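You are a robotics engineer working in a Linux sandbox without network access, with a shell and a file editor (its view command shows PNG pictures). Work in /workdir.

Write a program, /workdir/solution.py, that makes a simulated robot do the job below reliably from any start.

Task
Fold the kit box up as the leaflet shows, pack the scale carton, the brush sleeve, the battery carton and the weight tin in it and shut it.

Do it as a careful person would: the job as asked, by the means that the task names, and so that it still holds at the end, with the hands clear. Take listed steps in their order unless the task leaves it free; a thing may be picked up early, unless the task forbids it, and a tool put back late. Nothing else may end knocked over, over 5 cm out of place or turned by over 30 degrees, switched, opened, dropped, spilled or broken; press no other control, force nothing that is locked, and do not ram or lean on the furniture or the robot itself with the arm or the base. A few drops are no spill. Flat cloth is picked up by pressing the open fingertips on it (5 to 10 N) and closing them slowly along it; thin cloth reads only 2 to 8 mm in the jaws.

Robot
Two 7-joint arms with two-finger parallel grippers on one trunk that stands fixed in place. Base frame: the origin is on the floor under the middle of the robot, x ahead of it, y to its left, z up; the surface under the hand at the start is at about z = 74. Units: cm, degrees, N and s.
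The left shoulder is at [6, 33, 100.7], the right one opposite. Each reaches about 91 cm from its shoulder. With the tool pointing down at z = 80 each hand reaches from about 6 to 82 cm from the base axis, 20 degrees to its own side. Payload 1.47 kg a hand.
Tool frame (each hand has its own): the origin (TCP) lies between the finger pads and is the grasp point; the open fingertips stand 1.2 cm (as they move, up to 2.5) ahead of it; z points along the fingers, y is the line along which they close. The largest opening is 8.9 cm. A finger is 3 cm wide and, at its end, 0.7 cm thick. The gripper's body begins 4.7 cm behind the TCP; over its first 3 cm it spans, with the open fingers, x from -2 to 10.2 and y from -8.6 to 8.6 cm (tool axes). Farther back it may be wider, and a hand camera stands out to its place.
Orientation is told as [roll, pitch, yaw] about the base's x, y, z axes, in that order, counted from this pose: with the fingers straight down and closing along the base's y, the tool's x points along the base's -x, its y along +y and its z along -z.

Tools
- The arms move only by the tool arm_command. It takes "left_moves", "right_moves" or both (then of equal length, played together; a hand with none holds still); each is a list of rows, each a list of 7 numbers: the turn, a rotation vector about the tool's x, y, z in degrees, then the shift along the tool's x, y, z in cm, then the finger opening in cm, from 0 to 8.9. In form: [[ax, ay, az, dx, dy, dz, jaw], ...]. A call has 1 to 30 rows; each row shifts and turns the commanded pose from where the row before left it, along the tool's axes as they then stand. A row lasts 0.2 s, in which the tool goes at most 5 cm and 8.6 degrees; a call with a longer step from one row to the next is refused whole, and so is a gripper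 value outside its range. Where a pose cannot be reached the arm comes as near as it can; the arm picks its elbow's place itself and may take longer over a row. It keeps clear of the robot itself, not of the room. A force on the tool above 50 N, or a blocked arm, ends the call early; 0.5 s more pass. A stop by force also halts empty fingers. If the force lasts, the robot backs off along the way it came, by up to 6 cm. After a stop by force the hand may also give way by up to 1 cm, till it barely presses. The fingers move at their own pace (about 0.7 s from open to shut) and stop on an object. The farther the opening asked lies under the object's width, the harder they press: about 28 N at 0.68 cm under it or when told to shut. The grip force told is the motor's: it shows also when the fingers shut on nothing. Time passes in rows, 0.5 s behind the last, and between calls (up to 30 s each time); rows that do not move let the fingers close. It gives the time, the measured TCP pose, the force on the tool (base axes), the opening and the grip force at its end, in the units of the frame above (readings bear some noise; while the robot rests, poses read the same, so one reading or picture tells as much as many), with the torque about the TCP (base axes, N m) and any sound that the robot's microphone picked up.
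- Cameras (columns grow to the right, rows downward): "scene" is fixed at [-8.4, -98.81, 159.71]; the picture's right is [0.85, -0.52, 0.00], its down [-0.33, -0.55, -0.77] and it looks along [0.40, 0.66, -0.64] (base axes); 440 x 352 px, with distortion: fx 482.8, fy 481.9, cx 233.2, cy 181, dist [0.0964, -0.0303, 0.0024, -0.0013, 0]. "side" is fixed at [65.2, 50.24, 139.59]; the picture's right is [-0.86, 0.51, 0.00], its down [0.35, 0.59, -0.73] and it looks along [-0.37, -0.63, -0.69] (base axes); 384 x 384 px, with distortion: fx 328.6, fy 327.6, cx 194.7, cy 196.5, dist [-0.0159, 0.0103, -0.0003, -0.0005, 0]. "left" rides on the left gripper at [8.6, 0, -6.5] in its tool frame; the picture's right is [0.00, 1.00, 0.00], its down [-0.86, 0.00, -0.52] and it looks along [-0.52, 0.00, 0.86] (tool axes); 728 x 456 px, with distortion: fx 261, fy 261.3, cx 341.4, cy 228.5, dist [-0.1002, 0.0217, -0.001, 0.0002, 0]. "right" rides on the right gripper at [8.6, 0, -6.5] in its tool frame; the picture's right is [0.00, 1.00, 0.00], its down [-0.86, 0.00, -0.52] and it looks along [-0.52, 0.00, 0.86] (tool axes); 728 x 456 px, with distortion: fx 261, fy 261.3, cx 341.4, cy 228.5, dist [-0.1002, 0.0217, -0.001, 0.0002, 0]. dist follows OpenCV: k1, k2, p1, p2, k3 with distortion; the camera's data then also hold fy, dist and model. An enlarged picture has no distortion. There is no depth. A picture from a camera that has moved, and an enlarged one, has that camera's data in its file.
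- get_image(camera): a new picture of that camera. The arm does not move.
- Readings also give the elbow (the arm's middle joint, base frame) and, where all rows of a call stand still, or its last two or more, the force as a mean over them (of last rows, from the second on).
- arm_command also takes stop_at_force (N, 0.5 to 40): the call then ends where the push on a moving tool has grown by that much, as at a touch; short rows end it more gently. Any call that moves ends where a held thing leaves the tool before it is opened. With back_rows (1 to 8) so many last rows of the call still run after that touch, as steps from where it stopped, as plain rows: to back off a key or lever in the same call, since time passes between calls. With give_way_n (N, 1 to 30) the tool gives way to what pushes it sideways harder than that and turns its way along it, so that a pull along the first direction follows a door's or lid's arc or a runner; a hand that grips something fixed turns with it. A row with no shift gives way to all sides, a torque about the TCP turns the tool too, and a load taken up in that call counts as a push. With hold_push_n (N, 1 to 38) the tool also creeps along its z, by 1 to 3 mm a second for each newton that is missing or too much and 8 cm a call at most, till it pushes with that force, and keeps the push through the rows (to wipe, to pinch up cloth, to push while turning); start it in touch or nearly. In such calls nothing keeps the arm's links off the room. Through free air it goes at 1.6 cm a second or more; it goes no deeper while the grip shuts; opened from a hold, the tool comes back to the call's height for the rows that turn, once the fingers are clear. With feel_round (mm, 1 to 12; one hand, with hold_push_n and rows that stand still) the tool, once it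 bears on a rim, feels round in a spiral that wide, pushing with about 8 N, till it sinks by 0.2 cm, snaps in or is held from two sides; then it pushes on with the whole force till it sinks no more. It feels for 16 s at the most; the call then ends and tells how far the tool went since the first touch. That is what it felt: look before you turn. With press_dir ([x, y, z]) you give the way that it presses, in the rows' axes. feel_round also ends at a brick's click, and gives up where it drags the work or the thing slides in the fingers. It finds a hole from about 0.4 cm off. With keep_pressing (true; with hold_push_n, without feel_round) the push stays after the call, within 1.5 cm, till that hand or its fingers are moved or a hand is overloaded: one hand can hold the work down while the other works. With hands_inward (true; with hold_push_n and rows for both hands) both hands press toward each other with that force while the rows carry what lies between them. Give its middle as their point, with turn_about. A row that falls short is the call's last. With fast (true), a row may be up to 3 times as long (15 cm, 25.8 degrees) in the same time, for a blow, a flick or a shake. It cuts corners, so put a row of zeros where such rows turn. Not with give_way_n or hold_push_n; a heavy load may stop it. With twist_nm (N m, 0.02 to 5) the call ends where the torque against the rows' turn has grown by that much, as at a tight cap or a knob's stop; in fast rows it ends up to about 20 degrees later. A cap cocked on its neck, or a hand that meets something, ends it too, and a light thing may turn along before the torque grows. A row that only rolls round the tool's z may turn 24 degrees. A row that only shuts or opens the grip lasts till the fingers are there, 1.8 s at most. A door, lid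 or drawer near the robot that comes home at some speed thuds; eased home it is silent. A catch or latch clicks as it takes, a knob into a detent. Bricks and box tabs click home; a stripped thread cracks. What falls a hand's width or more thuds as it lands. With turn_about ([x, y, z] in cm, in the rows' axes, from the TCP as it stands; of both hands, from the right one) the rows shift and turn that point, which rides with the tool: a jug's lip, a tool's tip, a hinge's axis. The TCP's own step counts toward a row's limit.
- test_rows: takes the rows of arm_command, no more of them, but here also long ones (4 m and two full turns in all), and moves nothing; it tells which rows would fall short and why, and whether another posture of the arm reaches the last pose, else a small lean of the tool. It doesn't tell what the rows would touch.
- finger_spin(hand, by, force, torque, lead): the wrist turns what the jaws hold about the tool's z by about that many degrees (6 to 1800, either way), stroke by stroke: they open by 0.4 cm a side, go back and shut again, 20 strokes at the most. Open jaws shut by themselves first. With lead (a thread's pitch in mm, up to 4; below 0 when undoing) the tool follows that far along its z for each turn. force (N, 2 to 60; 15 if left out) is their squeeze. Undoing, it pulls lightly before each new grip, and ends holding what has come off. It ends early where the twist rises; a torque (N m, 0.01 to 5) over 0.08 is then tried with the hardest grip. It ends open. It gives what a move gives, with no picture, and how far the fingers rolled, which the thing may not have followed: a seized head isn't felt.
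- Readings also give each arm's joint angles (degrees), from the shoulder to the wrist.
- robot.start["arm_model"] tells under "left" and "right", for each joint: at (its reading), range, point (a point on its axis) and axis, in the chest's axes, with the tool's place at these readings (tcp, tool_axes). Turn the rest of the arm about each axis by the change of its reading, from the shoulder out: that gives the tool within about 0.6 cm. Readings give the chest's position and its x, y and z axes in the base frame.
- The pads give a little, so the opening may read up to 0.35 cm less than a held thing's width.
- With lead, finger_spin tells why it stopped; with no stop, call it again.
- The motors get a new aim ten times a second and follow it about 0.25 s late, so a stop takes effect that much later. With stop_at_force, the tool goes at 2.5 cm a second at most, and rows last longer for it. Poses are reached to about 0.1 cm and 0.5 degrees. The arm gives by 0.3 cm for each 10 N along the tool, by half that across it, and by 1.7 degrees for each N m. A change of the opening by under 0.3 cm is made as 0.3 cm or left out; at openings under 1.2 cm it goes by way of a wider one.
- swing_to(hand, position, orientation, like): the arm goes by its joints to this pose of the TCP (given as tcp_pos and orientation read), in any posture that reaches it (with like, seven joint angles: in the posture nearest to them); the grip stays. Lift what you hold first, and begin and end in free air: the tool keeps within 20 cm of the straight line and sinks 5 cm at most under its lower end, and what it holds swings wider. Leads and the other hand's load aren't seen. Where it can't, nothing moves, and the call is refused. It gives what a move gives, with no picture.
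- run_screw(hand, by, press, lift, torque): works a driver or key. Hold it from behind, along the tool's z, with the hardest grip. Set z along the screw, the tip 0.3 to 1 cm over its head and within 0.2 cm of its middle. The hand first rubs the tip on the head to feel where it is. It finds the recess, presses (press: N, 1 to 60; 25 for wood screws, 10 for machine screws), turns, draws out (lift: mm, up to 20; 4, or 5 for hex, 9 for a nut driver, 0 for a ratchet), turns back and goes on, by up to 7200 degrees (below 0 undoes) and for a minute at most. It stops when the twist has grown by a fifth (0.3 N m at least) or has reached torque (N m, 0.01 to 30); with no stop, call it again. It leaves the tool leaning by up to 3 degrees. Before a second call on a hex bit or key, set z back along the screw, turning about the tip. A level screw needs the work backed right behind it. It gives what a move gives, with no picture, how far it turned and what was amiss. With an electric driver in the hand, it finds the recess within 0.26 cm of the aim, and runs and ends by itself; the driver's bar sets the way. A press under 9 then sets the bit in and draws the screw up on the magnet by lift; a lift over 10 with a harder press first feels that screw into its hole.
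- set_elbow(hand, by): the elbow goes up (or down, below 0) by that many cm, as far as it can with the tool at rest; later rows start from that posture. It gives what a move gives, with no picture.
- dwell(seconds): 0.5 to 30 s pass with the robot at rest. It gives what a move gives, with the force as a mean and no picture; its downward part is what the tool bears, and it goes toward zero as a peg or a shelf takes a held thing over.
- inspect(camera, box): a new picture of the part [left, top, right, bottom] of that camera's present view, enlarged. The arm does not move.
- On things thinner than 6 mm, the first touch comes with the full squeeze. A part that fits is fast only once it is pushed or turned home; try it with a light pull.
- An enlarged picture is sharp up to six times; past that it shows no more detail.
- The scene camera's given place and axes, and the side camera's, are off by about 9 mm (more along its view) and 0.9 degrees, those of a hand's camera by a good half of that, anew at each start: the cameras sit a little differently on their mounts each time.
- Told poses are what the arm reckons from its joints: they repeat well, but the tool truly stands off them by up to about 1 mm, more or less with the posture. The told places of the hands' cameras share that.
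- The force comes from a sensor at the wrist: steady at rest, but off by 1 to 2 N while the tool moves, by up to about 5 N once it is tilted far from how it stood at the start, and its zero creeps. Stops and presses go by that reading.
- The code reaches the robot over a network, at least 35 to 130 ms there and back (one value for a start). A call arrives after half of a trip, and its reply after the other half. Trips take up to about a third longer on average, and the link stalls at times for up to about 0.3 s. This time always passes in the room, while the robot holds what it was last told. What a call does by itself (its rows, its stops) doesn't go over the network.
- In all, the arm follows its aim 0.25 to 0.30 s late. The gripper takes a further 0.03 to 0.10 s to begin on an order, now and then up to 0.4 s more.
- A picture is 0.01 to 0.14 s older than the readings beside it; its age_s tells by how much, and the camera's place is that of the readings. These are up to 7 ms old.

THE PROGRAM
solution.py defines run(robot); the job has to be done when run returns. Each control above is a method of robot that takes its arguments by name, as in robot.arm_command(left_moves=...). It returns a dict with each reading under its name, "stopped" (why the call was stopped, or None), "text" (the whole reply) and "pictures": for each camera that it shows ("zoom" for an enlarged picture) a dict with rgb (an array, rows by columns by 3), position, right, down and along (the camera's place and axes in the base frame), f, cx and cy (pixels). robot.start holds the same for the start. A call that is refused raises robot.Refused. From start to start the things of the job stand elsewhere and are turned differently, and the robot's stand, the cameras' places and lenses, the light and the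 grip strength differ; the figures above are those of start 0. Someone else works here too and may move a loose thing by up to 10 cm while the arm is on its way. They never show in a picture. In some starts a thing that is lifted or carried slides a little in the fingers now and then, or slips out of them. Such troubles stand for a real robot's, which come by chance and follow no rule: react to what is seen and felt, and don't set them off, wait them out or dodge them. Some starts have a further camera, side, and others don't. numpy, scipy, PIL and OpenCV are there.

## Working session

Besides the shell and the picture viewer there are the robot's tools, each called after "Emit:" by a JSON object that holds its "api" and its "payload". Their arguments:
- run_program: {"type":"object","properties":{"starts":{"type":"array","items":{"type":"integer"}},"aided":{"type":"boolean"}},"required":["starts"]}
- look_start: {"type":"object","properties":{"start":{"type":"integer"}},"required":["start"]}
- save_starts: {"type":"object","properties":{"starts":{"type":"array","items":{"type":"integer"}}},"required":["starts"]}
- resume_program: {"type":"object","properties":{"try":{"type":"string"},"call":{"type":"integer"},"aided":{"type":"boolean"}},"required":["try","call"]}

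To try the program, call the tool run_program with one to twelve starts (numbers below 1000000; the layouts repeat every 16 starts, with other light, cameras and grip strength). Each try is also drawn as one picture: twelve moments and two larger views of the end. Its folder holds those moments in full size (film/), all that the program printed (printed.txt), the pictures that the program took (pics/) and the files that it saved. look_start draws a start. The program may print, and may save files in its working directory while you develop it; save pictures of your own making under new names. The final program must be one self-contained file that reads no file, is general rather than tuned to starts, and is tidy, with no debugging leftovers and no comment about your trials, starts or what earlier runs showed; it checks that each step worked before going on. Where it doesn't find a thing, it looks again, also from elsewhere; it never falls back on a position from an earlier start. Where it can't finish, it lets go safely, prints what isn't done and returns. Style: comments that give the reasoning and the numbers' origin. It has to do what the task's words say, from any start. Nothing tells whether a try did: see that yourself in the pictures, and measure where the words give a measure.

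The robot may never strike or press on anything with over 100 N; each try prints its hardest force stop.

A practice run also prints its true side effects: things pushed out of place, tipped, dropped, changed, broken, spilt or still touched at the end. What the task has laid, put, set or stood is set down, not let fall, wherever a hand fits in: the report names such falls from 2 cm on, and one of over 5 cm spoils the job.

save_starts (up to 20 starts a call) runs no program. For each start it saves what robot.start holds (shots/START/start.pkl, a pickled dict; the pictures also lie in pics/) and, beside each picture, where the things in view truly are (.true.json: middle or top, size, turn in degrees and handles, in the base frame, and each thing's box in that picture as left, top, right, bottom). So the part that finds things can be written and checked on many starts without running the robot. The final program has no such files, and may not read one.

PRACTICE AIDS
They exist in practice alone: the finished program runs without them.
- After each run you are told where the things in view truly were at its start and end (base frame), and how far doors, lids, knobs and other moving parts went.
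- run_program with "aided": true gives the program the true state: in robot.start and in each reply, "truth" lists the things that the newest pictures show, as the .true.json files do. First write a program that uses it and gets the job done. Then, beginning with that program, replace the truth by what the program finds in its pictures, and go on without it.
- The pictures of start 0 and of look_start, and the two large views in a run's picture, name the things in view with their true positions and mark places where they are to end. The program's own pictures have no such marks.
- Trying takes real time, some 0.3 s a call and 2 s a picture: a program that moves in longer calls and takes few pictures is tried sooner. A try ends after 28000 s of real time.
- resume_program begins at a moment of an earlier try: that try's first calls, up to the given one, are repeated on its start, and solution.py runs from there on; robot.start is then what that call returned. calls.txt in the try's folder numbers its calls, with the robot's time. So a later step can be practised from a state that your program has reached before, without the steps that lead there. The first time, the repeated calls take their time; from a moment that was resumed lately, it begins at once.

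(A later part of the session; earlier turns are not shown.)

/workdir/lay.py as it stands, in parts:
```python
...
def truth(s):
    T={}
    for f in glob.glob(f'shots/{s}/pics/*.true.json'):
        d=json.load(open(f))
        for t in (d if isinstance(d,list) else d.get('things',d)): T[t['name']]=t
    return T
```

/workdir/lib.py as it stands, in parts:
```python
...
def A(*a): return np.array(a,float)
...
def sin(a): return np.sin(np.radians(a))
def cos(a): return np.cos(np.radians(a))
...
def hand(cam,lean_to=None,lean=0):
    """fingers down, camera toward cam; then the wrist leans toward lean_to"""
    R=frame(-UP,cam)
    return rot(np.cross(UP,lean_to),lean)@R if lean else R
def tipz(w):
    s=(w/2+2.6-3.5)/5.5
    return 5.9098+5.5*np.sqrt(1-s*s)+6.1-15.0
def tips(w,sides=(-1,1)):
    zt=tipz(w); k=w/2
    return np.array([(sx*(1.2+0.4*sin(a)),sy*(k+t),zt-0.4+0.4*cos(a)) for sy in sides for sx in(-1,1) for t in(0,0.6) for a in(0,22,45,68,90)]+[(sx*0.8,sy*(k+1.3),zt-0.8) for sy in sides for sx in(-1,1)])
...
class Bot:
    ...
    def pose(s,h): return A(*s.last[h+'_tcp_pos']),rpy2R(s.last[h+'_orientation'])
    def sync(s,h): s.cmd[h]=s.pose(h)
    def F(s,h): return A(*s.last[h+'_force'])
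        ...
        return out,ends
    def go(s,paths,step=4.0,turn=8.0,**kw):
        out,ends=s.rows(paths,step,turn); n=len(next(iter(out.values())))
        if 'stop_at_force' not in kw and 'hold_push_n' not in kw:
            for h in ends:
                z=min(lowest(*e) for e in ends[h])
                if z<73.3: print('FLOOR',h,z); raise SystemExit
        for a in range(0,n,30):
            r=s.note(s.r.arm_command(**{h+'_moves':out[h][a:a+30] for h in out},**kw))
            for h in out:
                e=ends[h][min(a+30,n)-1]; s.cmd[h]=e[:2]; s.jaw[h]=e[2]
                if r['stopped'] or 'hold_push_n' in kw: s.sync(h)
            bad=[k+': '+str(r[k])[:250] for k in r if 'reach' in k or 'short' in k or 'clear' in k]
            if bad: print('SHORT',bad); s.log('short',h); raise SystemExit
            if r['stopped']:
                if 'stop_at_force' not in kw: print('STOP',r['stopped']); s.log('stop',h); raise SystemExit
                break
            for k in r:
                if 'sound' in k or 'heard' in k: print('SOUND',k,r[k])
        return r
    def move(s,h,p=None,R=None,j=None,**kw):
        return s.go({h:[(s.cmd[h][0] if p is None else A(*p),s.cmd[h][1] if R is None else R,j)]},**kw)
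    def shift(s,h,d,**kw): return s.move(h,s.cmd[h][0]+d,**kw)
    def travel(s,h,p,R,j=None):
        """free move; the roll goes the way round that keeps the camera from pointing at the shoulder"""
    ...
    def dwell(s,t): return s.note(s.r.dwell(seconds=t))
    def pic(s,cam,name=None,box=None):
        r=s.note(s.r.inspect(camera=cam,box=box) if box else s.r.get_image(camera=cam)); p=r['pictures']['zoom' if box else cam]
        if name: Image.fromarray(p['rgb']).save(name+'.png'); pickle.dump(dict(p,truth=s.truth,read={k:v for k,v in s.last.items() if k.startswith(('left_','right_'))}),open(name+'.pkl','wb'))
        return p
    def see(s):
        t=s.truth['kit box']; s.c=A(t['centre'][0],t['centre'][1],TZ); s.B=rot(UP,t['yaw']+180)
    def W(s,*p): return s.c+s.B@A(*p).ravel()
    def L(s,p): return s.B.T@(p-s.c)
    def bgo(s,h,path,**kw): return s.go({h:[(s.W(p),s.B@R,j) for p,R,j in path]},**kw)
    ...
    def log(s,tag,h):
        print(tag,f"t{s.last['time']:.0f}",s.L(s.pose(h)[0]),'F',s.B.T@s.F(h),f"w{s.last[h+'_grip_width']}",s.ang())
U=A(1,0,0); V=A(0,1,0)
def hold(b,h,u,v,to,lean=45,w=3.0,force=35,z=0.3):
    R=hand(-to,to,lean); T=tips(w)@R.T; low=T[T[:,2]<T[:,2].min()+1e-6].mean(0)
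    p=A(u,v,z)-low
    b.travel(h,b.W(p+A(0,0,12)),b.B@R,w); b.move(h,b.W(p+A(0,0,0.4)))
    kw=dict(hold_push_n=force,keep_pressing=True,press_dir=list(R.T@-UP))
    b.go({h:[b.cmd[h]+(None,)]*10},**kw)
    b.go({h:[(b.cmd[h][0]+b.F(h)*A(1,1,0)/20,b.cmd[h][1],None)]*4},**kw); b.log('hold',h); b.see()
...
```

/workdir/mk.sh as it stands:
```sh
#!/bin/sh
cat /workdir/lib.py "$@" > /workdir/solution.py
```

Emit:
{"api": "run_program", "payload": {"starts": [7], "aided": true}}

```text
start 7: the program ran to its end; ended at 250 s after 97 calls; force stops 0; side effects: kit is still touched; picture: runs/027_start7/film.png
truly, at the start (base frame, cm): kit box middle [46.5, -15.5, 74.1], turned -179.0 degrees; scale carton middle [54.6, 13.2, 75.9], turned -90.0 degrees; kit box inside top [46.5, -15.7, 74.3], turned -179.0 degrees; brush sleeve middle [46.6, 13.2, 75.7], turned -90.0 degrees; battery carton middle [40.6, 14.1, 75.7], turned -90.0 degrees; weight tin middle [34.1, 12.1, 75.8], turned -90.0 degrees; kit box right side middle [34.2, -15.7, 74.1], turned to 0.0 degrees (shut 90.0, open 0.0); kit box back wall middle [46.7, -25.9, 74.1], turned to -0.0 degrees (shut 90.0, open 0.0); kit box front wall middle [46.4, -5.2, 74.1], turned to -0.0 degrees (shut 90.0, open 0.0); kit box right back ear middle [34.4, -26.0, 74.1], turned to 0.0 degrees (shut 90.0, open 0.0); kit box right front ear middle [34.1, -5.5, 74.1], turned to -0.0 degrees (shut 90.0, open 0.0); kit box wall top middle [46.3, -2.2, 74.1], turned to -0.0 degrees (shut 90.0, open 0.0); kit box left side middle [58.9, -15.4, 74.1], turned to 0.0 degrees (shut 90.0, open 0.0); kit box inner wall middle [46.3, 0.7, 74.1], turned to -0.0 degrees (shut 90.0, open 0.0); kit box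 left back ear middle [59.0, -25.6, 74.1], turned to 0.0 degrees (shut 90.0, open 0.0); kit box lid middle [46.8, -35.7, 74.1], turned to 0.0 degrees (shut 90.0, open 0.0)
truly, at the end (base frame, cm): kit box middle [46.9, -15.8, 74.1], turned -179.0 degrees; scale carton middle [54.6, 13.2, 75.9], turned -90.0 degrees; kit box inside top [46.9, -16.0, 74.3], turned -179.0 degrees; brush sleeve middle [46.6, 13.2, 75.7], turned -90.0 degrees; battery carton middle [40.6, 14.1, 75.7], turned -90.0 degrees; weight tin middle [34.1, 12.1, 75.8], turned -90.0 degrees; kit box front wall middle [46.7, -5.5, 74.2], turned to 0.1 degrees (shut 90.0, open 0.0); kit box right back ear middle [39.2, -22.8, 77.6], turned to 99.8 degrees (shut 90.0, open 0.0); kit box wall top middle [46.7, -2.5, 74.2], turned to -0.0 degrees (shut 90.0, open 0.0); kit box right side middle [36.3, -16.0, 76.7], turned to 70.0 degrees (shut 90.0, open 0.0); kit box left side middle [57.3, -15.7, 76.7], turned to 72.6 degrees (shut 90.0, open 0.0); kit box inner wall middle [46.7, 0.4, 74.2], turned to -0.0 degrees (shut 90.0, open 0.0); kit box left front ear middle [57.2, -5.5, 76.7], turned to -0.0 degrees (shut 90.0, open 0.0); kit box right front ear middle [36.1, -5.7, 76.6], turned to -1.3 degrees (shut 90.0, open 0.0); kit box right lid wing middle [36.0, -36.5, 74.2], turned to 0.0 degrees (shut 90.0, open 0.0); kit box left back ear middle [54.6, -22.8, 77.6], turned to 95.8 degrees (shut 90.0, open 0.0)
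truly, parts that move: kit box right side turns from 90 (shut) to 0 (open) degrees: 0 at the start, 0 to 135.2 on the way, 70 at the end; kit box back wall turns from 90 (shut) to 0 (open) degrees: -0 at the start, -0 to -0 on the way, 0 at the end; kit box front wall turns from 90 (shut) to 0 (open) degrees: -0 at the start, -0 to 0.1 on the way, 0.1 at the end; kit box right back ear turns from 90 (shut) to 0 (open) degrees: 0 at the start, -1.7 to 166.3 on the way, 99.8 at the end; kit box right front ear turns from 90 (shut) to 0 (open) degrees: -0 at the start, -1.8 to -0 on the way, -1.3 at the end; kit box wall top turns from 90 (shut) to 0 (open) degrees: -0 at the start, -0 to -0 on the way, -0 at the end; kit box left side turns from 90 (shut) to 0 (open) degrees: 0 at the start, 0 to 134 on the way, 72.6 at the end; kit box inner wall turns from 90 (shut) to 0 (open) degrees: -0 at the start, -0 to -0 on the way, -0 at the end
8, -15.7, 74.1] -179 t0 | rs=3
lift touch -0.01 0.05 [-10.1   0.3  10.1] t56 [-13.71  -3.11   6.01] F [-4.71 -0.32 -0.5 ] w0.0 box [46.9, -15.7, 74.1] -178 t0 | rs=48
free t58 [-16.93  -3.05   6.14] F [-0.3   0.21  0.2 ] w0.0 box [46.9, -15.7, 74.1] -178 t0 | rs=19
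90 t63 [-11.19  -2.95   6.04] F [-3.21 -0.19  2.3 ] w0.0 box [46.9, -15.7, 74.1] -178 t0 | rs=90
137 t65 [-7.4  -2.99  5.59] F [-4.38  0.65  1.6 ] w0.0 box [46.9, -15.7, 74.1] -178 t0 | rs=135
rest t90 [-13.37  -2.97  11.5 ] F [-0.39  0.21  0.  ] w0.0 box [46.9, -15.7, 74.1] -178 t0 | rs=80
lift touch -0.25 0.25 [9.4 0.4 0.6] t114 [11.9  -2.91  5.91] F [-0.3   0.11  0.4 ] w0.0 box [46.8, -15.7, 74.1] -179 t0 | ls=8 rs=80
free t115 [15.38 -3.04  5.89] F [-0.5  -0.08  0.7 ] w0.0 box [46.8, -15.7, 74.1] -179 t0 | ls=8 rs=80
lift touch 0.57 0.10 [10.7  0.7  1.7] t132 [11.19 -3.02  6.17] F [-0.2  0.1  0.7] w0.0 box [46.8, -15.7, 74.1] -179 t0 | ls=9 rs=80
free t134 [14.69 -3.04  6.18] F [-0.4   0.21  0.6 ] w0.0 box [46.8, -15.7, 74.1] -179 t0 | ls=9 rs=80
lift touch 0.55 0.17 [11.3  0.2  1.9] t151 [14.01 -3.08  6.05] F [ 3.18 -0.96 -1.  ] w0.0 box [46.8, -15.7, 74.1] -179 t0 | ls=55 rs=80
free t153 [17.4  -3.03  6.02] F [-0.6   0.01 -0.1 ] w0.0 box [46.8, -15.7, 74.1] -179 t0 | ls=23 rs=80
90 t158 [11.3  -2.96  6.25] F [2.7  0.25 1.6 ] w0.0 box [46.8, -15.7, 74.1] -179 t0 | ls=87 rs=80
137 t160 [ 7.37 -2.93  5.74] F [ 1.89 -0.33  1.7 ] w0.0 box [46.8, -15.7, 74.1] -179 t0 | ls=133 rs=80
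rest t185 [13.32 -2.96 11.55] F [-0.3   0.01  0.1 ] w0.0 box [46.8, -15.7, 74.1] -179 t0 | ls=80 rs=80
e90 t196 [ 9.53 -9.18  3.91] F [-0.52 -0.89  0.8 ] w7.47 box [46.8, -15.7, 74.1] -179 t0 | lbe=87 ls=89 rs=80
e140 t198 [10.47 -5.75  3.97] F [-0.91 -0.78  0.7 ] w7.51 box [46.8, -15.7, 74.1] -179 t0 | lbe=135 ls=82 rs=80
pinch t203 [ 9.   -1.55  4.72] F [-0.61 -0.49  0.2 ] w1.64 box [46.8, -15.7, 74.1] -179 t0 | lbe=167 ls=89 rs=80
rest t210 [ 10.5  -11.19   9.83] F [-0.71 -0.49  0.1 ] w7.51 box [46.9, -15.8, 74.1] -179 t0 | lbe=96 ls=73 rs=80
e90 t218 [-9.48 -9.04  3.84] F [-0.21 -0.8   0.6 ] w7.51 box [46.9, -15.8, 74.1] -179 t0 | lbe=96 ls=73 rbe=89 rs=91
e140 t219 [-10.46  -5.69   3.86] F [-0.12 -1.    0.4 ] w7.51 box [46.9, -15.8, 74.1] -179 t0 | lbe=96 ls=73 rbe=136 rs=83
pinch t225 [-8.98 -1.52  4.67] F [-1.29  0.32  0.4 ] w1.72 box [46.9, -15.8, 74.1] -179 t0 | lbe=96 ls=73 rbe=166 rs=89
rest t250 [-10.49 -11.12   9.89] F [-0.3   0.01  0.7 ] w7.47 box [46.9, -15.8, 74.1] -179 t0 | lbe=96 ls=73 rbe=100 rs=70
```

```bash
cd /workdir
python3 - <<'E'
s=open('lib.py').read()
s=s[:s.index('def hold(')]
s+='''def hold(b,h,u,v,to,lean=45,w=3.0,force=35,z=0.3,cam=None):
    R=hand(-to if cam is None else cam,to,lean); T=tips(w)@R.T; low=T[T[:,2]<T[:,2].min()+1e-6].mean(0)
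    p=A(u,v,z)-low
    b.travel(h,b.W(p+A(0,0,12)),b.B@R,w); b.move(h,b.W(p+A(0,0,0.4)))
    kw=dict(hold_push_n=force,keep_pressing=True,press_dir=list(R.T@-UP))
    b.go({h:[b.cmd[h]+(None,)]*10},**kw)
    b.go({h:[(b.cmd[h][0]+b.F(h)*A(1,1,0)/20,b.cmd[h][1],None)]*4},**kw); b.log('hold',h); b.see()
def unhold(b,h):
    b.shift(h,A(0,0,3)); b.sync(h); b.shift(h,A(0,0,11))
def lift(b,h,E,e,cam,rise,force=10):
    """E: point of the free edge (box frame), e: outward"""
    R=hand(cam,e,-2); sy=np.sign(R[:,1]@e); pad=R@A(0,-sy*0.6,tipz(0))
    p=E*A(1,1,0)+e*0.7-pad
    b.travel(h,b.W(p+UP*8),b.B@R,0.0); b.move(h,b.W(p+UP*0.4)); b.shift(h,-UP*1.0,step=0.1,stop_at_force=3); z0=b.pose(h)[0][2]
    b.shift(h,UP*0.08); b.shift(h,b.B@-e*1.5,step=0.1,stop_at_force=3); q=b.L(b.pose(h)[0])+pad
    b.shift(h,UP*(z0-0.3-b.pose(h)[0][2])); f0=b.F(h)
    kw=dict(hold_push_n=force,press_dir=list(R.T@-e))
    b.go({h:[b.cmd[h]+(None,)]*3},**kw); f1=b.F(h)
    p=b.cmd[h][0]; zs=list(np.arange(0.1,1.05,0.1))+list(np.linspace(1.0,rise,21)[1:])
    b.go({h:[(p+UP*z,b.cmd[h][1],None) for z in zs]},**kw); b.log(f'lift touch {(q-E)@e:.2f} {q[2]:.2f} {f0} {f1}',h)
    ok=b.F(h)@b.B@e>2
    b.shift(h,b.B@e*(rise*0.8),step=1.5); b.sync(h); b.see()
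    return ok
def push_pose(H,e,L,a,r,R,w=0.0):
    """leading finger against the outer face of a flap standing at a degrees"""
    t=e*cos(a)+UP*sin(a); n=e*sin(a)-UP*cos(a); sy=-np.sign(R[:,1]@e)
    if a<=90:
        E=H+t*L+n*0.15; over=min(E[2]-0.2,np.interp(a,[20,90],[1.6,L-r+0.8]))
        return E-R@A(0,sy*(w/2+1.3),tipz(w)-over),R,w
    T=tips(w,(sy,))@R.T; d=T@n; k=T[d<d.min()+0.2].mean(0); k=k+n*(d.min()-k@n)
    return H+t*r+n*0.15-k,R,w
def push_over(b,h,H,e,L,cam,top,r,wait):
    R=hand(cam); at=lambda a:push_pose(H,e,L,a,r,R)
    p=at(15)[0]+e*0.8; b.bgo(h,[(p,R,None)],step=2)
    b.bgo(h,[at(a) for a in list(range(15,int(top),5))+[top]]); b.log(top,h)
    b.dwell(wait)
    b.bgo(h,[at(a) for a in range(int(top),69,-8)]); b.shift(h,UP*6); b.log('rest',h); b.see()
def side(b,sg,wait=12):
    h='right'; H=A(sg*9.65,-3,0.15); e=U*sg
    for k in range(3):
        if lift(b,h,H+e*5.35,e,-V,4.0): break
    else: raise SystemExit
    push_over(b,h,H,e,5.35,-V,137,4.2,wait)
def ear(b,h,sg,ev,top,wait,z=2.4,r=4.2):
    R=hand(V*ev); H=A(sg*9.65,ev*7.33,0); n0=U*-sg; t0=V*ev
    def at(a,du=0):
        t=t0*cos(a)+n0*sin(a); n=n0*cos(a)-t0*sin(a)
        T=tips(0)@R.T; T[:,2]=0; d=T@n; k=T[d>d.max()-0.3].mean(0); k=k+n*(d.max()-k@n)
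        return (H+t*r-n*0.15-k-n0*du+UP*(z+tipz(0)),R,0.0)
    p=at(0,2.6)[0]; b.travel(h,b.W(p+UP*6),b.B@R,0.0); b.move(h,b.W(p))
    b.bgo(h,[at(0,1.3)]+[at(a) for a in list(range(0,int(top),10))+[top]],step=1); b.log('ear',h); b.dwell(wait)
    b.bgo(h,[at(a) for a in range(int(top),59,-15)],step=1.5); b.shift(h,UP*6); b.log('rest',h); b.see()
def front(b):
    h='left'; H=A(0,7.65,0.15); cam=U
    for k in range(3):
        if lift(b,h,A(0,18.87,0),V,cam,8.0): break
    else: raise SystemExit
    b.log('lifted',h)
    R=hand(cam); at=lambda a:push_pose(H,V,11.2,a,9.8,R,float(np.interp(a,[45,80],[0,6.5])))
    b.bgo(h,[(at(10)[0]+V*0.8,R,0.0)],step=2); b.bgo(h,[at(a) for a in range(10,91,3)]); b.log('f90',h)
    H2=A(0,7.65,5.48); at=lambda a:push_pose(H2,V,5.9,a,4.3,hand(cam,V,np.interp(a,[100,170],[0,15])),6.5)
    for rng in(range(95,136,5),range(140,181,5)): b.bgo(h,[at(a) for a in rng]); b.log(rng[-1],h)
    b.pic('right','f180')
    def pinch(f):
        R=hand(cam,V,np.interp(f,[10,70],[15,0])); r=3.4; sy=np.sign(R[:,1]@V)
        k=A(0,6.96-r*cos(f)-0.15*sin(f),5.48-r*sin(f)+0.15*cos(f)); w=(7.8+np.interp(f,[0,30],[1.0,0])-k[1])/abs(R[1,1])
        return k-R@A(0,-sy*w/2,tipz(w)),R,float(w)
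    for rng in(range(0,31,6),range(36,61,6),range(65,81,5),(85,90,90)): b.bgo(h,[pinch(a) for a in rng],step=1); b.log(rng[-1],h)
    b.move(h,j=0.0); b.log('shut',h); print(b.last['text'][:600])
'''
open('lib.py','w').write(s)
E
cat > exp/e8.py <<'E'
def run(robot):
    b=Bot(robot); h='right'
    b.travel(h,b.W(-13,-12,28),b.B@hand(-V),0.0)
    hold(b,'left',0,4,V,w=2.0)
    side(b,-1)
    b.shift(h,UP*6); b.move(h,b.W(-8,-10,20)); b.move(h,b.W(14,-10,20))
    side(b,1)
    b.move(h,b.W(10,-12,16))
    ear(b,h,1,-1,148,8)
    ear(b,h,-1,-1,148,8)
    unhold(b,'left'); b.travel('left',b.W(0,20,20),b.B@hand(V),0.0)
    b.move(h,b.W(0,-14,18)); hold(b,'right',0,-4.5,-V,30,0.0,cam=U)
    ear(b,'left',1,1,148,8)
    ear(b,'left',-1,1,148,8); b.pic('right','ears')
    front(b)
E
./mk.sh exp/e8.py
```

```text
(no output)
```

Emit:
{"api": "run_program", "payload": {"starts": [7], "aided": true}}

```text
start 7: the program ran to its end; ended at 143 s after 66 calls; force stops 0; side effects: kit is still touched; picture: runs/028_start7/film.png
truly, at the start (base frame, cm): kit box middle [46.5, -15.5, 74.1], turned -179.0 degrees; scale carton middle [54.6, 13.2, 75.9], turned -90.0 degrees; kit box inside top [46.5, -15.7, 74.3], turned -179.0 degrees; brush sleeve middle [46.6, 13.2, 75.7], turned -90.0 degrees; battery carton middle [40.6, 14.1, 75.7], turned -90.0 degrees; weight tin middle [34.1, 12.1, 75.8], turned -90.0 degrees; kit box right side middle [34.2, -15.7, 74.1], turned to 0.0 degrees (shut 90.0, open 0.0); kit box back wall middle [46.7, -25.9, 74.1], turned to -0.0 degrees (shut 90.0, open 0.0); kit box front wall middle [46.4, -5.2, 74.1], turned to -0.0 degrees (shut 90.0, open 0.0); kit box right back ear middle [34.4, -26.0, 74.1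], turned to 0.0 degrees (shut 90.0, open 0.0); kit box right front ear middle [34.1, -5.5, 74.1], turned to -0.0 degrees (shut 90.0, open 0.0); kit box wall top middle [46.3, -2.2, 74.1], turned to -0.0 degrees (shut 90.0, open 0.0); kit box left side middle [58.9, -15.4, 74.1], turned to 0.0 degrees (shut 90.0, open 0.0); kit box inner wall middle [46.3, 0.7, 74.1], turned to -0.0 degrees (shut 90.0, open 0.0); kit box left back ear middle [59.0, -25.6, 74.1], turned to 0.0 degrees (shut 90.0, open 0.0); kit box lid middle [46.8, -35.7, 74.1], turned to 0.0 degrees (shut 90.0, open 0.0)
truly, at the end (base frame, cm): kit box middle [46.9, -15.8, 74.1], turned -179.0 degrees; scale carton middle [54.6, 13.2, 75.9], turned -90.0 degrees; kit box inside top [46.9, -15.9, 74.3], turned -179.0 degrees; brush sleeve middle [46.6, 13.2, 75.7], turned -90.0 degrees; battery carton middle [40.6, 14.1, 75.7], turned -90.0 degrees; weight tin middle [34.1, 12.1, 75.8], turned -90.0 degrees; kit box front wall middle [46.7, -5.4, 74.2], turned to 0.0 degrees (shut 90.0, open 0.0); kit box left side middle [59.2, -15.5, 74.6], turned to 9.9 degrees (shut 90.0, open 0.0); kit box wall top middle [46.6, -2.4, 74.2], turned to -0.0 degrees (shut 90.0, open 0.0); kit box left back ear middle [59.4, -25.7, 74.6], turned to 0.0 degrees (shut 90.0, open 0.0); kit box right side middle [36.8, -16.0, 76.8], turned to 79.9 degrees (shut 90.0, open 0.0); kit box right front ear middle [36.5, -5.7, 76.8], turned to -0.9 degrees (shut 90.0, open 0.0); kit box inner wall middle [46.5, 0.5, 74.2], turned to -0.0 degrees (shut 90.0, open 0.0); leaflet middle [75.8, -17.7, 87.3], turned -93.0 degrees; kit box left front ear middle [58.9, -5.2, 74.6], turned to 0.0 degrees (shut 90.0, open 0.0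); kit box back wall middle [47.1, -26.1, 74.1], turned to 0.0 degrees (shut 90.0, open 0.0)
truly, parts that move: kit box right side turns from 90 (shut) to 0 (open) degrees: 0 at the start, 0 to 134.7 on the way, 79.9 at the end; kit box back wall turns from 90 (shut) to 0 (open) degrees: -0 at the start, -0 to -0 on the way, 0 at the end; kit box front wall turns from 90 (shut) to 0 (open) degrees: -0 at the start, -0 to -0 on the way, 0 at the end; kit box right back ear turns from 90 (shut) to 0 (open) degrees: 0 at the start, -0.8 to 0 on the way, -0.8 at the end; kit box right front ear turns from 90 (shut) to 0 (open) degrees: -0 at the start, -0.9 to -0 on the way, -0.9 at the end; kit box wall top turns from 90 (shut) to 0 (open) degrees: -0 at the start, -0 to -0 on the way, -0 at the end; kit box left side turns from 90 (shut) to 0 (open) degrees: 0 at the start, 0 to 9.9 on the way, 9.9 at the end; kit box inner wall turns from 90 (shut) to 0 (open) degrees: -0 at the start, -0 to -0 on the way, -0 at the end
hold t20 [0.16 4.54 3.  ] F [-2.64  3.25 34.2 ] w2.04 box [46.7, -15.7, 74.1] -179 t0 | 
lift touch -0.13 0.20 [-4.1 -3.3 15.4] [-9.6 -0.3 17.9] t39 [-12.06  -3.01   5.97] F [-0.1  0.2  0.2] w0.0 box [46.9, -15.7, 74.1] -179 t0 | rs=4
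lift touch 0.01 0.02 [-2.3 -1.8  7.3] [-11.1   0.2  13.2] t58 [-13.73  -3.06   6.  ] F [-4.18  0.97 -0.8 ] w0.0 box [47.0, -15.7, 74.1] -178 t0 | rs=48
137 t66 [-7.54 -2.98  5.54] F [-3.8   0.13  1.5 ] w0.0 box [47.0, -15.7, 74.1] -178 t0 | rs=134
rest t82 [-12.67  -2.99  11.86] F [-0.5  -0.08  0.2 ] w0.0 box [47.0, -15.7, 74.1] -178 t0 | rs=80
lift touch -0.08 0.03 [-0.8 -0.8  5.5] [10.1  1.2  1. ] t105 [11.21 -2.95  6.09] F [-0.7  -0.08  0.3 ] w0.0 box [47.0, -15.7, 74.1] -178 t0 | ls=7 rs=80
lift touch 0.53 0.07 [-2.4 -1.5  7.5] [12.6  0.8  3. ] t123 [10.67 -2.96  6.16] F [-0.4   0.11  0.3 ] w0.0 box [46.9, -15.8, 74.1] -179 t0 | ls=7 rs=80
lift touch 0.60 0.12 [-2.  -1.1  6.8] [12.7  1.   2.4] t141 [11.68 -2.93  6.08] F [-0.3   0.11  0.2 ] w0.0 box [46.9, -15.8, 74.1] -179 t0 | ls=10 rs=80
```

```bash
cd /workdir && python3 - <<'E'
s=open('lib.py').read()
a=s.index('def lift('); c=s.index('def push_pose')
s=s[:a]+'''def lift(b,h,E,e,cam,rise,force=13,w=4.0,lean=6):
    """E: point of the free edge (box frame), e: outward"""
    R=hand(cam,e,lean); sy=np.sign(R[:,1]@e); pad=R@A(0,sy*w/2,tipz(w))
    p=E*A(1,1,0)+e*0.6-pad
    b.travel(h,b.W(p+UP*8),b.B@R,w); b.move(h,b.W(p+UP*0.35))
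    down=dict(hold_push_n=6,press_dir=list(R.T@-UP))
    b.go({h:[b.cmd[h]+(None,)]*4},**down); q=b.L(b.pose(h)[0])+pad
    b.shift(h,b.B@-e*1.5,step=0.12,**down); f0=b.B.T@b.F(h); q1=b.L(b.pose(h)[0])+pad
    kw=dict(hold_push_n=force,press_dir=list(R.T@-e))
    p=b.cmd[h][0]; zs=[0,0]+list(np.arange(0.1,1.05,0.1))+list(np.linspace(1.0,rise,19)[1:])
    b.go({h:[(p+UP*z,b.cmd[h][1],None) for z in zs]},**kw); b.log(f'lift z{q[2]:.2f} at {(q1-E)@e:.2f} z{q1[2]:.2f} {f0}',h)
    ok=b.F(h)@b.B@e>2
    b.shift(h,b.B@e*(rise*0.8),step=1.5); b.shift(h,UP*3); b.sync(h); b.see()
    return ok
'''+s[c:]
s=s.replace("p=at(15)[0]+e*0.8; b.bgo(h,[(p,R,None)],step=2)","p=at(15)[0]+e*0.8; b.bgo(h,[(p+UP*7,R,0.0),(p,R,0.0)],step=2)")
s=s.replace("b.bgo(h,[(at(10)[0]+V*0.8,R,0.0)],step=2)","p=at(10)[0]+V*0.8; b.bgo(h,[(p+UP*10,R,0.0),(p,R,0.0)],step=2)")
open('lib.py','w').write(s)
E
./mk.sh exp/e8.py
```

```text
(no output)
```

Emit:
{"api": "run_program", "payload": {"starts": [7], "aided": true}}

```text
start 7: the program ran to its end; ended at 187 s after 69 calls; force stops 0; side effects: none; picture: runs/029_start7/film.png
truly, at the start (base frame, cm): kit box middle [46.5, -15.5, 74.1], turned -179.0 degrees; scale carton middle [54.6, 13.2, 75.9], turned -90.0 degrees; kit box inside top [46.5, -15.7, 74.3], turned -179.0 degrees; brush sleeve middle [46.6, 13.2, 75.7], turned -90.0 degrees; battery carton middle [40.6, 14.1, 75.7], turned -90.0 degrees; weight tin middle [34.1, 12.1, 75.8], turned -90.0 degrees; kit box right side middle [34.2, -15.7, 74.1], turned to 0.0 degrees (shut 90.0, open 0.0); kit box back wall middle [46.7, -25.9, 74.1], turned to -0.0 degrees (shut 90.0, open 0.0); kit box front wall middle [46.4, -5.2, 74.1], turned to -0.0 degrees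 (shut 90.0, open 0.0); kit box right back ear middle [34.4, -26.0, 74.1], turned to 0.0 degrees (shut 90.0, open 0.0); kit box right front ear middle [34.1, -5.5, 74.1], turned to -0.0 degrees (shut 90.0, open 0.0); kit box wall top middle [46.3, -2.2, 74.1], turned to -0.0 degrees (shut 90.0, open 0.0); kit box left side middle [58.9, -15.4, 74.1], turned to 0.0 degrees (shut 90.0, open 0.0); kit box inner wall middle [46.3, 0.7, 74.1], turned to -0.0 degrees (shut 90.0, open 0.0); kit box left back ear middle [59.0, -25.6, 74.1], turned to 0.0 degrees (shut 90.0, open 0.0); kit box lid middle [46.8, -35.7, 74.1], turned to 0.0 degrees (shut 90.0, open 0.0)
truly, at the end (base frame, cm): kit box middle [46.6, -15.2, 74.2], turned -178.0 degrees; scale carton middle [54.6, 13.2, 75.9], turned -90.0 degrees; kit box inside top [46.6, -15.3, 74.3], turned -178.0 degrees; brush sleeve middle [46.6, 13.2, 75.7], turned -90.0 degrees; battery carton middle [40.6, 14.1, 75.7], turned -90.0 degrees; weight tin middle [34.1, 12.1, 75.8], turned -90.0 degrees; kit box front wall middle [46.2, -4.9, 74.2], turned to 0.0 degrees (shut 90.0, open 0.0); kit box right back ear middle [39.6, -23.1, 77.4], turned to 83.7 degrees (shut 90.0, open 0.0); kit box wall top middle [46.1, -1.9, 74.2], turned to -0.0 degrees (shut 90.0, open 0.0); kit box right side middle [36.4, -15.6, 76.8], turned to 77.8 degrees (shut 90.0, open 0.0); kit box right front ear middle [36.0, -5.3, 76.7], turned to -1.3 degrees (shut 90.0, open 0.0); kit box left side middle [56.8, -14.8, 76.8], turned to 77.8 degrees (shut 90.0, open 0.0); kit box left front ear middle [56.5, -4.5, 76.7], turned to -0.2 degrees (shut 90.0, open 0.0); kit box inner wall middle [46.0, 1.1, 74.2], turned to -0.0 degrees (shut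 90.0, open 0.0); kit box back wall middle [47.0, -25.5, 74.2], turned to -0.0 degrees (shut 90.0, open 0.0); kit box left back ear middle [54.3, -22.6, 77.4], turned to 83.2 degrees (shut 90.0, open 0.0)
truly, parts that move: kit box right side turns from 90 (shut) to 0 (open) degrees: 0 at the start, 0 to 135.2 on the way, 77.8 at the end; kit box back wall turns from 90 (shut) to 0 (open) degrees: -0 at the start, -0 to -0 on the way, -0 at the end; kit box front wall turns from 90 (shut) to 0 (open) degrees: -0 at the start, -0 to -0 on the way, 0 at the end; kit box right back ear turns from 90 (shut) to 0 (open) degrees: 0 at the start, -1.7 to 141.6 on the way, 83.7 at the end; kit box right front ear turns from 90 (shut) to 0 (open) degrees: -0 at the start, -1.7 to -0 on the way, -1.3 at the end; kit box wall top turns from 90 (shut) to 0 (open) degrees: -0 at the start, -0 to -0 on the way, -0 at the end; kit box left side turns from 90 (shut) to 0 (open) degrees: 0 at the start, 0 to 134.2 on the way, 77.8 at the end; kit box inner wall turns from 90 (shut) to 0 (open) degrees: -0 at the start, -0 to -0 on the way, -0 at the end
hold t20 [0.17 4.56 3.  ] F [-2.84  3.55 36.  ] w2.04 box [46.7, -15.7, 74.1] -179 t0 | 
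lift z0.06 at -0.28 z-0.00 [-12.57   1.92   6.7 ] t35 [-10.22  -2.95   6.82] F [-0.1 -0.1  0.4] w4.0 box [47.0, -15.6, 74.1] -178 t0 | rs=13
lift z0.09 at -0.40 z0.01 [-9.95  1.75  7.4 ] t52 [-10.25  -3.12   6.42] F [-3.27  0.91 -1.3 ] w4.04 box [47.2, -15.6, 74.1] -178 t0 | rs=61
137 t62 [-7.6  -3.03  5.36] F [-4.59  0.26  2.  ] w0.0 box [47.2, -15.6, 74.1] -177 t0 | rs=135
rest t79 [-12.73  -3.04  11.78] F [-0.39  0.31  0.1 ] w0.0 box [47.2, -15.6, 74.1] -177 t0 | rs=80
lift z-0.02 at -0.26 z-0.00 [5.93 0.39 4.8 ] t99 [10.7  -3.    6.14] F [-0.19  0.21  0.2 ] w4.0 box [47.0, -15.6, 74.1] -178 t0 | ls=16 rs=80
lift z0.07 at -0.27 z0.03 [ 4.09 -0.44  6.4 ] t116 [10.28 -3.07  6.43] F [ 4.4  -0.05  1.7 ] w4.08 box [47.0, -15.6, 74.1] -178 t0 | ls=62 rs=80
137 t126 [ 7.58 -3.03  5.52] F [ 1.   -0.13  2.4 ] w0.0 box [47.0, -15.6, 74.1] -178 t0 | ls=134 rs=80
rest t142 [12.66 -2.99 11.82] F [-0.39  0.21  0.2 ] w0.0 box [47.0, -15.6, 74.1] -178 t0 | ls=80 rs=80
ear t152 [ 6.48 -5.3   4.85] F [-0.7   0.02  0.6 ] w0.0 box [47.0, -15.6, 74.1] -178 t0 | lbe=142 ls=79 rs=80
rest t164 [  5.98 -10.39  10.73] F [-0.5  -0.08  0.2 ] w0.0 box [47.0, -15.6, 74.1] -178 t0 | lbe=83 ls=78 rs=80
ear t174 [-6.53 -5.39  4.79] F [-0.01 -0.3   0.5 ] w0.0 box [47.0, -15.6, 74.1] -178 t0 | lbe=83 ls=78 rbe=142 rs=78
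rest t186 [ -6.19 -10.46  10.83] F [-0.6   0.02  0.4 ] w0.0 box [47.0, -15.6, 74.1] -178 t0 | lbe=83 ls=78 rbe=84 rs=78
STOP stopped in row 1 (left hand): the held thing left the tool; the commanded pose is now the measured one
stop t187 [-0.79  5.31  3.5 ] F [ 0.55  1.38 -0.3 ] w1.96 box [46.6, -15.2, 74.2] -178 t0 | lbe=83 ls=78 rbe=84 rs=78
```

```bash
cd /workdir
python3 - <<'E'
s=open('lib.py').read()
s=s.replace("    b.shift(h,A(0,0,3)); b.sync(h); b.shift(h,A(0,0,11))","    b.go({h:[b.cmd[h]+(None,)]*3},hold_push_n=1,press_dir=list(b.cmd[h][1].T@-UP)); b.shift(h,A(0,0,2),free=True); b.sync(h); b.shift(h,A(0,0,11)); b.log('unhold',h)")
s=s.replace("def go(s,paths,step=4.0,turn=8.0,**kw):","def go(s,paths,step=4.0,turn=8.0,free=False,**kw):")
s=s.replace("if 'stop_at_force' not in kw: print","if 'stop_at_force' not in kw and not free: print")
open('lib.py','w').write(s)
E
cat > exp/e10.py <<'E'
def run(robot):
    b=Bot(robot); h='right'; b.jaw={'left':2.0,'right':0.0}
    unhold(b,'left'); b.travel('left',b.W(0,20,20),b.B@hand(V),0.0)
    b.move(h,b.W(0,-14,18)); b.see(); hold(b,'right',0,-4.5,-V,30,0.0,cam=U)
    ear(b,'left',1,1,148,8)
    ear(b,'left',-1,1,148,8); b.pic('right','ears')
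    front(b)
E
./mk.sh exp/e10.py
```

```text
(no output)
```

Emit:
{"api": "resume_program", "payload": {"try": "029_start7", "call": 68, "aided": true}}

```text
start 7: the program ran to its end; ended at 305 s after 50 calls; force stops 0; side effects: kit is still touched; picture: runs/030_start7/film.png
truly, at the start (base frame, cm): kit box middle [46.5, -15.5, 74.1], turned -179.0 degrees; scale carton middle [54.6, 13.2, 75.9], turned -90.0 degrees; kit box inside top [46.5, -15.7, 74.3], turned -179.0 degrees; brush sleeve middle [46.6, 13.2, 75.7], turned -90.0 degrees; battery carton middle [40.6, 14.1, 75.7], turned -90.0 degrees; weight tin middle [34.1, 12.1, 75.8], turned -90.0 degrees; kit box right side middle [34.2, -15.7, 74.1], turned to 0.0 degrees (shut 90.0, open 0.0); kit box back wall middle [46.7, -25.9, 74.1], turned to -0.0 degrees (shut 90.0, open 0.0); kit box front wall middle [46.4, -5.2, 74.1], turned to -0.0 degrees (shut 90.0, open 0.0); kit box right back ear middle [34.4, -26.0, 74.1], turned to 0.0 degrees (shut 90.0, open 0.0); kit box right front ear middle [34.1, -5.5, 74.1], turned to -0.0 degrees (shut 90.0, open 0.0); kit box wall top middle [46.3, -2.2, 74.1], turned to -0.0 degrees (shut 90.0, open 0.0); kit box left side middle [58.9, -15.4, 74.1], turned to 0.0 degrees (shut 90.0, open 0.0); kit box inner wall middle [46.3, 0.7, 74.1], turned to -0.0 degrees (shut 90.0, open 0.0); kit box left back ear middle [59.0, -25.6, 74.1], turned to 0.0 degrees (shut 90.0, open 0.0); kit box lid middle [46.8, -35.7, 74.1], turned to 0.0 degrees (shut 90.0, open 0.0)
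truly, at the end (base frame, cm): kit box middle [46.8, -15.3, 74.1], turned -178.0 degrees; scale carton middle [54.6, 13.2, 75.9], turned -90.0 degrees; kit box inside top [46.8, -15.4, 74.3], turned -178.0 degrees; brush sleeve middle [46.6, 13.2, 75.7], turned -90.0 degrees; battery carton middle [40.6, 14.1, 75.7], turned -90.0 degrees; weight tin middle [34.1, 12.1, 75.8], turned -90.0 degrees; kit box back wall middle [47.2, -25.6, 74.1], turned to 0.0 degrees (shut 90.0, open 0.0); kit box right back ear middle [39.8, -23.2, 77.3], turned to 83.7 degrees (shut 90.0, open 0.0); kit box left back ear middle [54.5, -22.6, 77.4], turned to 83.2 degrees (shut 90.0, open 0.0); kit box right side middle [36.6, -15.6, 76.8], turned to 78.7 degrees (shut 90.0, open 0.0); kit box left side middle [57.0, -14.9, 76.7], turned to 76.9 degrees (shut 90.0, open 0.0); kit box wall top middle [46.3, -1.9, 74.2], turned to -0.0 degrees (shut 90.0, open 0.0); kit box inner wall middle [46.2, 1.0, 74.1], turned to 0.0 degrees (shut 90.0, open 0.0); kit box front wall middle [46.4, -4.9, 74.2], turned to -0.0 degrees (shut 90.0, open 0.0); kit box left front ear middle [53.9, -7.3, 77.4], turned to 83.6 degrees (shut 90.0, open 0.0); kit box right front ear middle [39.2, -7.9, 77.3], turned to 82.8 degrees (shut 90.0, open 0.0)
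truly, parts that move: kit box right side turns from 90 (shut) to 0 (open) degrees: 0 at the start, 0 to 135.2 on the way, 78.7 at the end; kit box back wall turns from 90 (shut) to 0 (open) degrees: -0 at the start, -0 to -0 on the way, 0 at the end; kit box front wall turns from 90 (shut) to 0 (open) degrees: -0 at the start, -0 to -0 on the way, -0 at the end; kit box right back ear turns from 90 (shut) to 0 (open) degrees: 0 at the start, -1.7 to 141.6 on the way, 83.7 at the end; kit box right front ear turns from 90 (shut) to 0 (open) degrees: -0 at the start, -1.7 to 141.2 on the way, 82.8 at the end; kit box wall top turns from 90 (shut) to 0 (open) degrees: -0 at the start, -0 to -0 on the way, -0 at the end; kit box left side turns from 90 (shut) to 0 (open) degrees: 0 at the start, 0 to 134.2 on the way, 76.9 at the end; kit box inner wall turns from 90 (shut) to 0 (open) degrees: -0 at the start, -0 to -0 on the way, 0 at the end
unhold t190 [-0.78  5.29 15.56] F [ 0.56  1.58 -0.1 ] w1.96 box [46.6, -15.2, 74.2] -178 t0 | lbe=83 ls=78 rbe=84 rs=78
hold t209 [ 0.   -5.13  2.43] F [-3.29  0.41 35.3 ] w0.0 box [46.7, -15.2, 74.1] -178 t0 | lbe=83 ls=78 rbe=84 rs=78
ear t218 [6.44 5.29 4.81] F [-0.69  0.42  0.1 ] w0.0 box [46.7, -15.2, 74.1] -178 t0 | lbe=83 lfe=142 ls=78 rbe=84 rs=78
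rest t230 [ 6.01 10.37 10.83] F [-0.2   0.01 -0.5 ] w0.0 box [46.8, -15.2, 74.1] -178 t0 | lbe=83 lfe=84 ls=77 rbe=84 rs=78
ear t239 [-6.46  5.3   4.79] F [ 0.22  0.59 -0.1 ] w0.0 box [46.8, -15.2, 74.1] -178 t0 | lbe=83 lfe=84 ls=77 rbe=84 rfe=141 rs=81
rest t251 [-5.95 10.41 10.86] F [-0.01 -0.2  -0.2 ] w0.0 box [46.8, -15.2, 74.1] -178 t0 | lbe=83 lfe=84 ls=77 rbe=84 rfe=83 rs=79
lift z0.87 at -0.61 z0.22 [-0.68  3.43  5.6 ] t268 [ 0.06  8.34 10.68] F [-0.1  0.1  0. ] w4.0 box [46.8, -15.2, 74.1] -178 t0 | lbe=83 lfe=84 ls=77 rbe=84 rfe=83 rs=79
lift z0.88 at -0.71 z0.25 [-0.17  3.61  5.5 ] t285 [ 0.01  8.25 10.55] F [ 0.01  0.2  -0.4 ] w4.0 box [46.8, -15.2, 74.1] -178 t0 | lbe=83 lfe=84 ls=77 rbe=84 rfe=83 rs=79
lift z0.89 at -0.79 z0.27 [-0.37  3.62  5.4 ] t302 [ 0.1   8.25 10.66] F [ 0.   0.  -0.4] w4.0 box [46.8, -15.2, 74.1] -178 t0 | lbe=83 lfe=84 ls=77 rbe=84 rfe=83 rs=79
```

```bash
cd /workdir
grep -n " 25[0-9]\.\| 24[89]\." runs/030_start7/calls.txt | cut -c1-50; cat > exp/e10.py <<'E'
def run(robot):
    b=Bot(robot); h='right'; b.jaw={'left':0.0,'right':0.0}; R=b.cmd[h][1]
    b.shift('left',UP*6)
    kw=dict(press_dir=list(R.T@-UP))
    b.go({h:[b.cmd[h]+(None,)]*4},hold_push_n=12,**kw); b.shift(h,b.B@A(-2,-3.5,0),step=0.4,hold_push_n=12,**kw); b.log('drag',h)
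    b.go({h:[b.cmd[h]+(None,)]*6},hold_push_n=35,**kw)
    b.go({h:[(b.cmd[h][0]+b.F(h)*A(1,1,0)/20,b.cmd[h][1],None)]*4},hold_push_n=35,keep_pressing=True,**kw); b.log('hold',h); b.see()
    front(b)
E
./mk.sh exp/e10.py
```

```text
92:92 249.8 s arm_command
93:93 250.9 s arm_command
94:94 251.0 s get_image
95:95 254.5 s arm_command
96:96 255.4 s arm_command
97:97 256.5 s arm_command
98:98 258.1 s arm_command
```

Emit:
{"api": "resume_program", "payload": {"try": "030_start7", "call": 94, "aided": true}}

```text
start 7: the program ran to its end; ended at 313 s after 29 calls; force stops 0; side effects: kit is still touched; picture: runs/031_start7/film.png
truly, at the start (base frame, cm): kit box middle [46.5, -15.5, 74.1], turned -179.0 degrees; scale carton middle [54.6, 13.2, 75.9], turned -90.0 degrees; kit box inside top [46.5, -15.7, 74.3], turned -179.0 degrees; brush sleeve middle [46.6, 13.2, 75.7], turned -90.0 degrees; battery carton middle [40.6, 14.1, 75.7], turned -90.0 degrees; weight tin middle [34.1, 12.1, 75.8], turned -90.0 degrees; kit box right side middle [34.2, -15.7, 74.1], turned to 0.0 degrees (shut 90.0, open 0.0); kit box back wall middle [46.7, -25.9, 74.1], turned to -0.0 degrees (shut 90.0, open 0.0); kit box front wall middle [46.4, -5.2, 74.1], turned to -0.0 degrees (shut 90.0, open 0.0); kit box right back ear middle [34.4, -26.0, 74.1], turned to 0.0 degrees (shut 90.0, open 0.0); kit box right front ear middle [34.1, -5.5, 74.1], turned to -0.0 degrees (shut 90.0, open 0.0); kit box wall top middle [46.3, -2.2, 74.1], turned to -0.0 degrees (shut 90.0, open 0.0); kit box left side middle [58.9, -15.4, 74.1], turned to 0.0 degrees (shut 90.0, open 0.0); kit box inner wall middle [46.3, 0.7, 74.1], turned to -0.0 degrees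 (shut 90.0, open 0.0); kit box left back ear middle [59.0, -25.6, 74.1], turned to 0.0 degrees (shut 90.0, open 0.0); kit box lid middle [46.8, -35.7, 74.1], turned to 0.0 degrees (shut 90.0, open 0.0)
truly, at the end (base frame, cm): kit box middle [44.7, -18.7, 74.1], turned -178.0 degrees; scale carton middle [54.6, 13.2, 75.9], turned -90.0 degrees; kit box inside top [44.7, -18.9, 74.3], turned -178.0 degrees; brush sleeve middle [46.6, 13.2, 75.7], turned -90.0 degrees; battery carton middle [40.6, 14.1, 75.7], turned -90.0 degrees; weight tin middle [34.1, 12.1, 75.8], turned -90.0 degrees; kit box back wall middle [45.1, -29.1, 74.2], turned to 0.1 degrees (shut 90.0, open 0.0); kit box right back ear middle [37.7, -26.7, 77.3], turned to 83.5 degrees (shut 90.0, open 0.0); kit box left back ear middle [52.4, -26.1, 77.4], turned to 83.0 degrees (shut 90.0, open 0.0); kit box right side middle [34.6, -19.1, 76.8], turned to 78.7 degrees (shut 90.0, open 0.0); kit box left side middle [55.0, -18.4, 76.7], turned to 76.9 degrees (shut 90.0, open 0.0); kit box inner wall middle [44.1, -2.5, 74.2], turned to -0.6 degrees (shut 90.0, open 0.0); kit box wall top middle [44.2, -5.4, 74.2], turned to -0.5 degrees (shut 90.0, open 0.0); kit box right front ear middle [37.1, -11.3, 77.3], turned to 82.6 degrees (shut 90.0, open 0.0); kit box lid middle [45.5, -38.9, 74.2], turned to -0.1 degrees (shut 90.0, open 0.0); kit box left front ear middle [51.9, -10.8, 77.4], turned to 83.4 degrees (shut 90.0, open 0.0)
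truly, parts that move: kit box right side turns from 90 (shut) to 0 (open) degrees: 0 at the start, 0 to 81.2 on the way, 78.7 at the end; kit box back wall turns from 90 (shut) to 0 (open) degrees: -0 at the start, -0 to 0.1 on the way, 0.1 at the end; kit box front wall turns from 90 (shut) to 0 (open) degrees: -0 at the start, -0 to 0.9 on the way, 0.9 at the end; kit box right back ear turns from 90 (shut) to 0 (open) degrees: 0 at the start, 0 to 83.8 on the way, 83.5 at the end; kit box right front ear turns from 90 (shut) to 0 (open) degrees: -0 at the start, -1.3 to 141.2 on the way, 82.6 at the end; kit box wall top turns from 90 (shut) to 0 (open) degrees: -0 at the start, -0.5 to -0 on the way, -0.5 at the end; kit box left side turns from 90 (shut) to 0 (open) degrees: 0 at the start, 0 to 77.8 on the way, 76.9 at the end; kit box inner wall turns from 90 (shut) to 0 (open) degrees: -0 at the start, -0.6 to -0 on the way, -0.6 at the end
drag t256 [-2.45 -8.56  2.49] F [ 0.79  2.57 11.9 ] w0.0 box [44.7, -18.6, 74.1] -178 t0 | lbe=83 lfe=83 ls=77 rbe=84 rfe=83 rs=79
hold t260 [-2.45 -8.56  2.41] F [-2.47  0.79 35.2 ] w0.0 box [44.7, -18.6, 74.1] -178 t0 | lbe=83 lfe=83 ls=77 rbe=84 rfe=83 rs=79
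lift z-0.00 at -0.27 z-0.04 [-0.77  9.53  5.9 ] t277 [-0.02 11.82 10.5 ] F [-0.1  0.1 -0.3] w4.0 box [44.7, -18.7, 74.1] -178 t0 | lbe=83 lfe=83 ls=77 rbe=84 rfe=83 rs=79
lift z-0.00 at -0.24 z-0.05 [-1.35  9.95  7.  ] t294 [-0.05 12.02 10.44] F [-0.09  0.3  -0.3 ] w4.0 box [44.7, -18.7, 74.1] -178 t0 | lbe=83 lfe=83 ls=77 rbe=84 rfe=83 rs=79
lift z-0.04 at -0.27 z-0.05 [-1.97  9.57  7.  ] t311 [-0.   11.93 10.34] F [-0.1 -0.1 -0.7] w4.0 box [44.7, -18.7, 74.1] -178 t0 | lbe=83 lfe=83 ls=77 rbe=84 rfe=83 rs=79
```

```bash
cd /workdir && grep -n " 2[56][0-9]\." runs/031_start7/calls.txt | cut -c1-40 | tail -8; cat > exp/e10.py <<'E'
def run(robot):
    b=Bot(robot); h='left'; b.jaw={'left':0.0,'right':0.0}
    e=V; E=A(0,18.87,0); w=4.0
    for force,dist in((13,1.5),(8,1.2),(5,1.0)):
        b.see(); R=hand(U,e,6); sy=np.sign(R[:,1]@e); pad=R@A(0,sy*w/2,tipz(w)); p=E+e*0.6-pad
        b.travel(h,b.W(p+UP*8),b.B@R,w); b.move(h,b.W(p+UP*0.35))
        down=dict(hold_push_n=6,press_dir=list(R.T@-UP))
        b.go({h:[b.cmd[h]+(None,)]*4},**down); b.shift(h,b.B@-e*dist,step=0.12,**down)
        kw=dict(hold_push_n=force,press_dir=list(R.T@-e))
        for dz in (0.4,0.4,0.5,0.6,0.6,0.8,0.8,1,1):
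            p=b.cmd[h][0]; b.go({h:[(p+UP*dz*i/5,b.cmd[h][1],None) for i in range(1,6)]},**kw)
            print(force,(b.L(b.pose(h)[0])+pad)[1:],(b.B.T@b.F(h))[1:],[b.truth['kit box '+n]['now'] for n in('front wall','wall top','inner wall')])
            if b.F(h)[1]<1: break
        b.shift(h,b.B@e*3); b.sync(h)
E
./mk.sh exp/e10.py
```

```text
97:97 256.5 s arm_command
98:98 258.5 s arm_command
99:99 260.0 s arm_command
100:100 263.2 s arm_command
101:101 264.1 s arm_command
102:102 265.2 s arm_command
103:103 266.7 s arm_command
104:104 269.9 s arm_command
```

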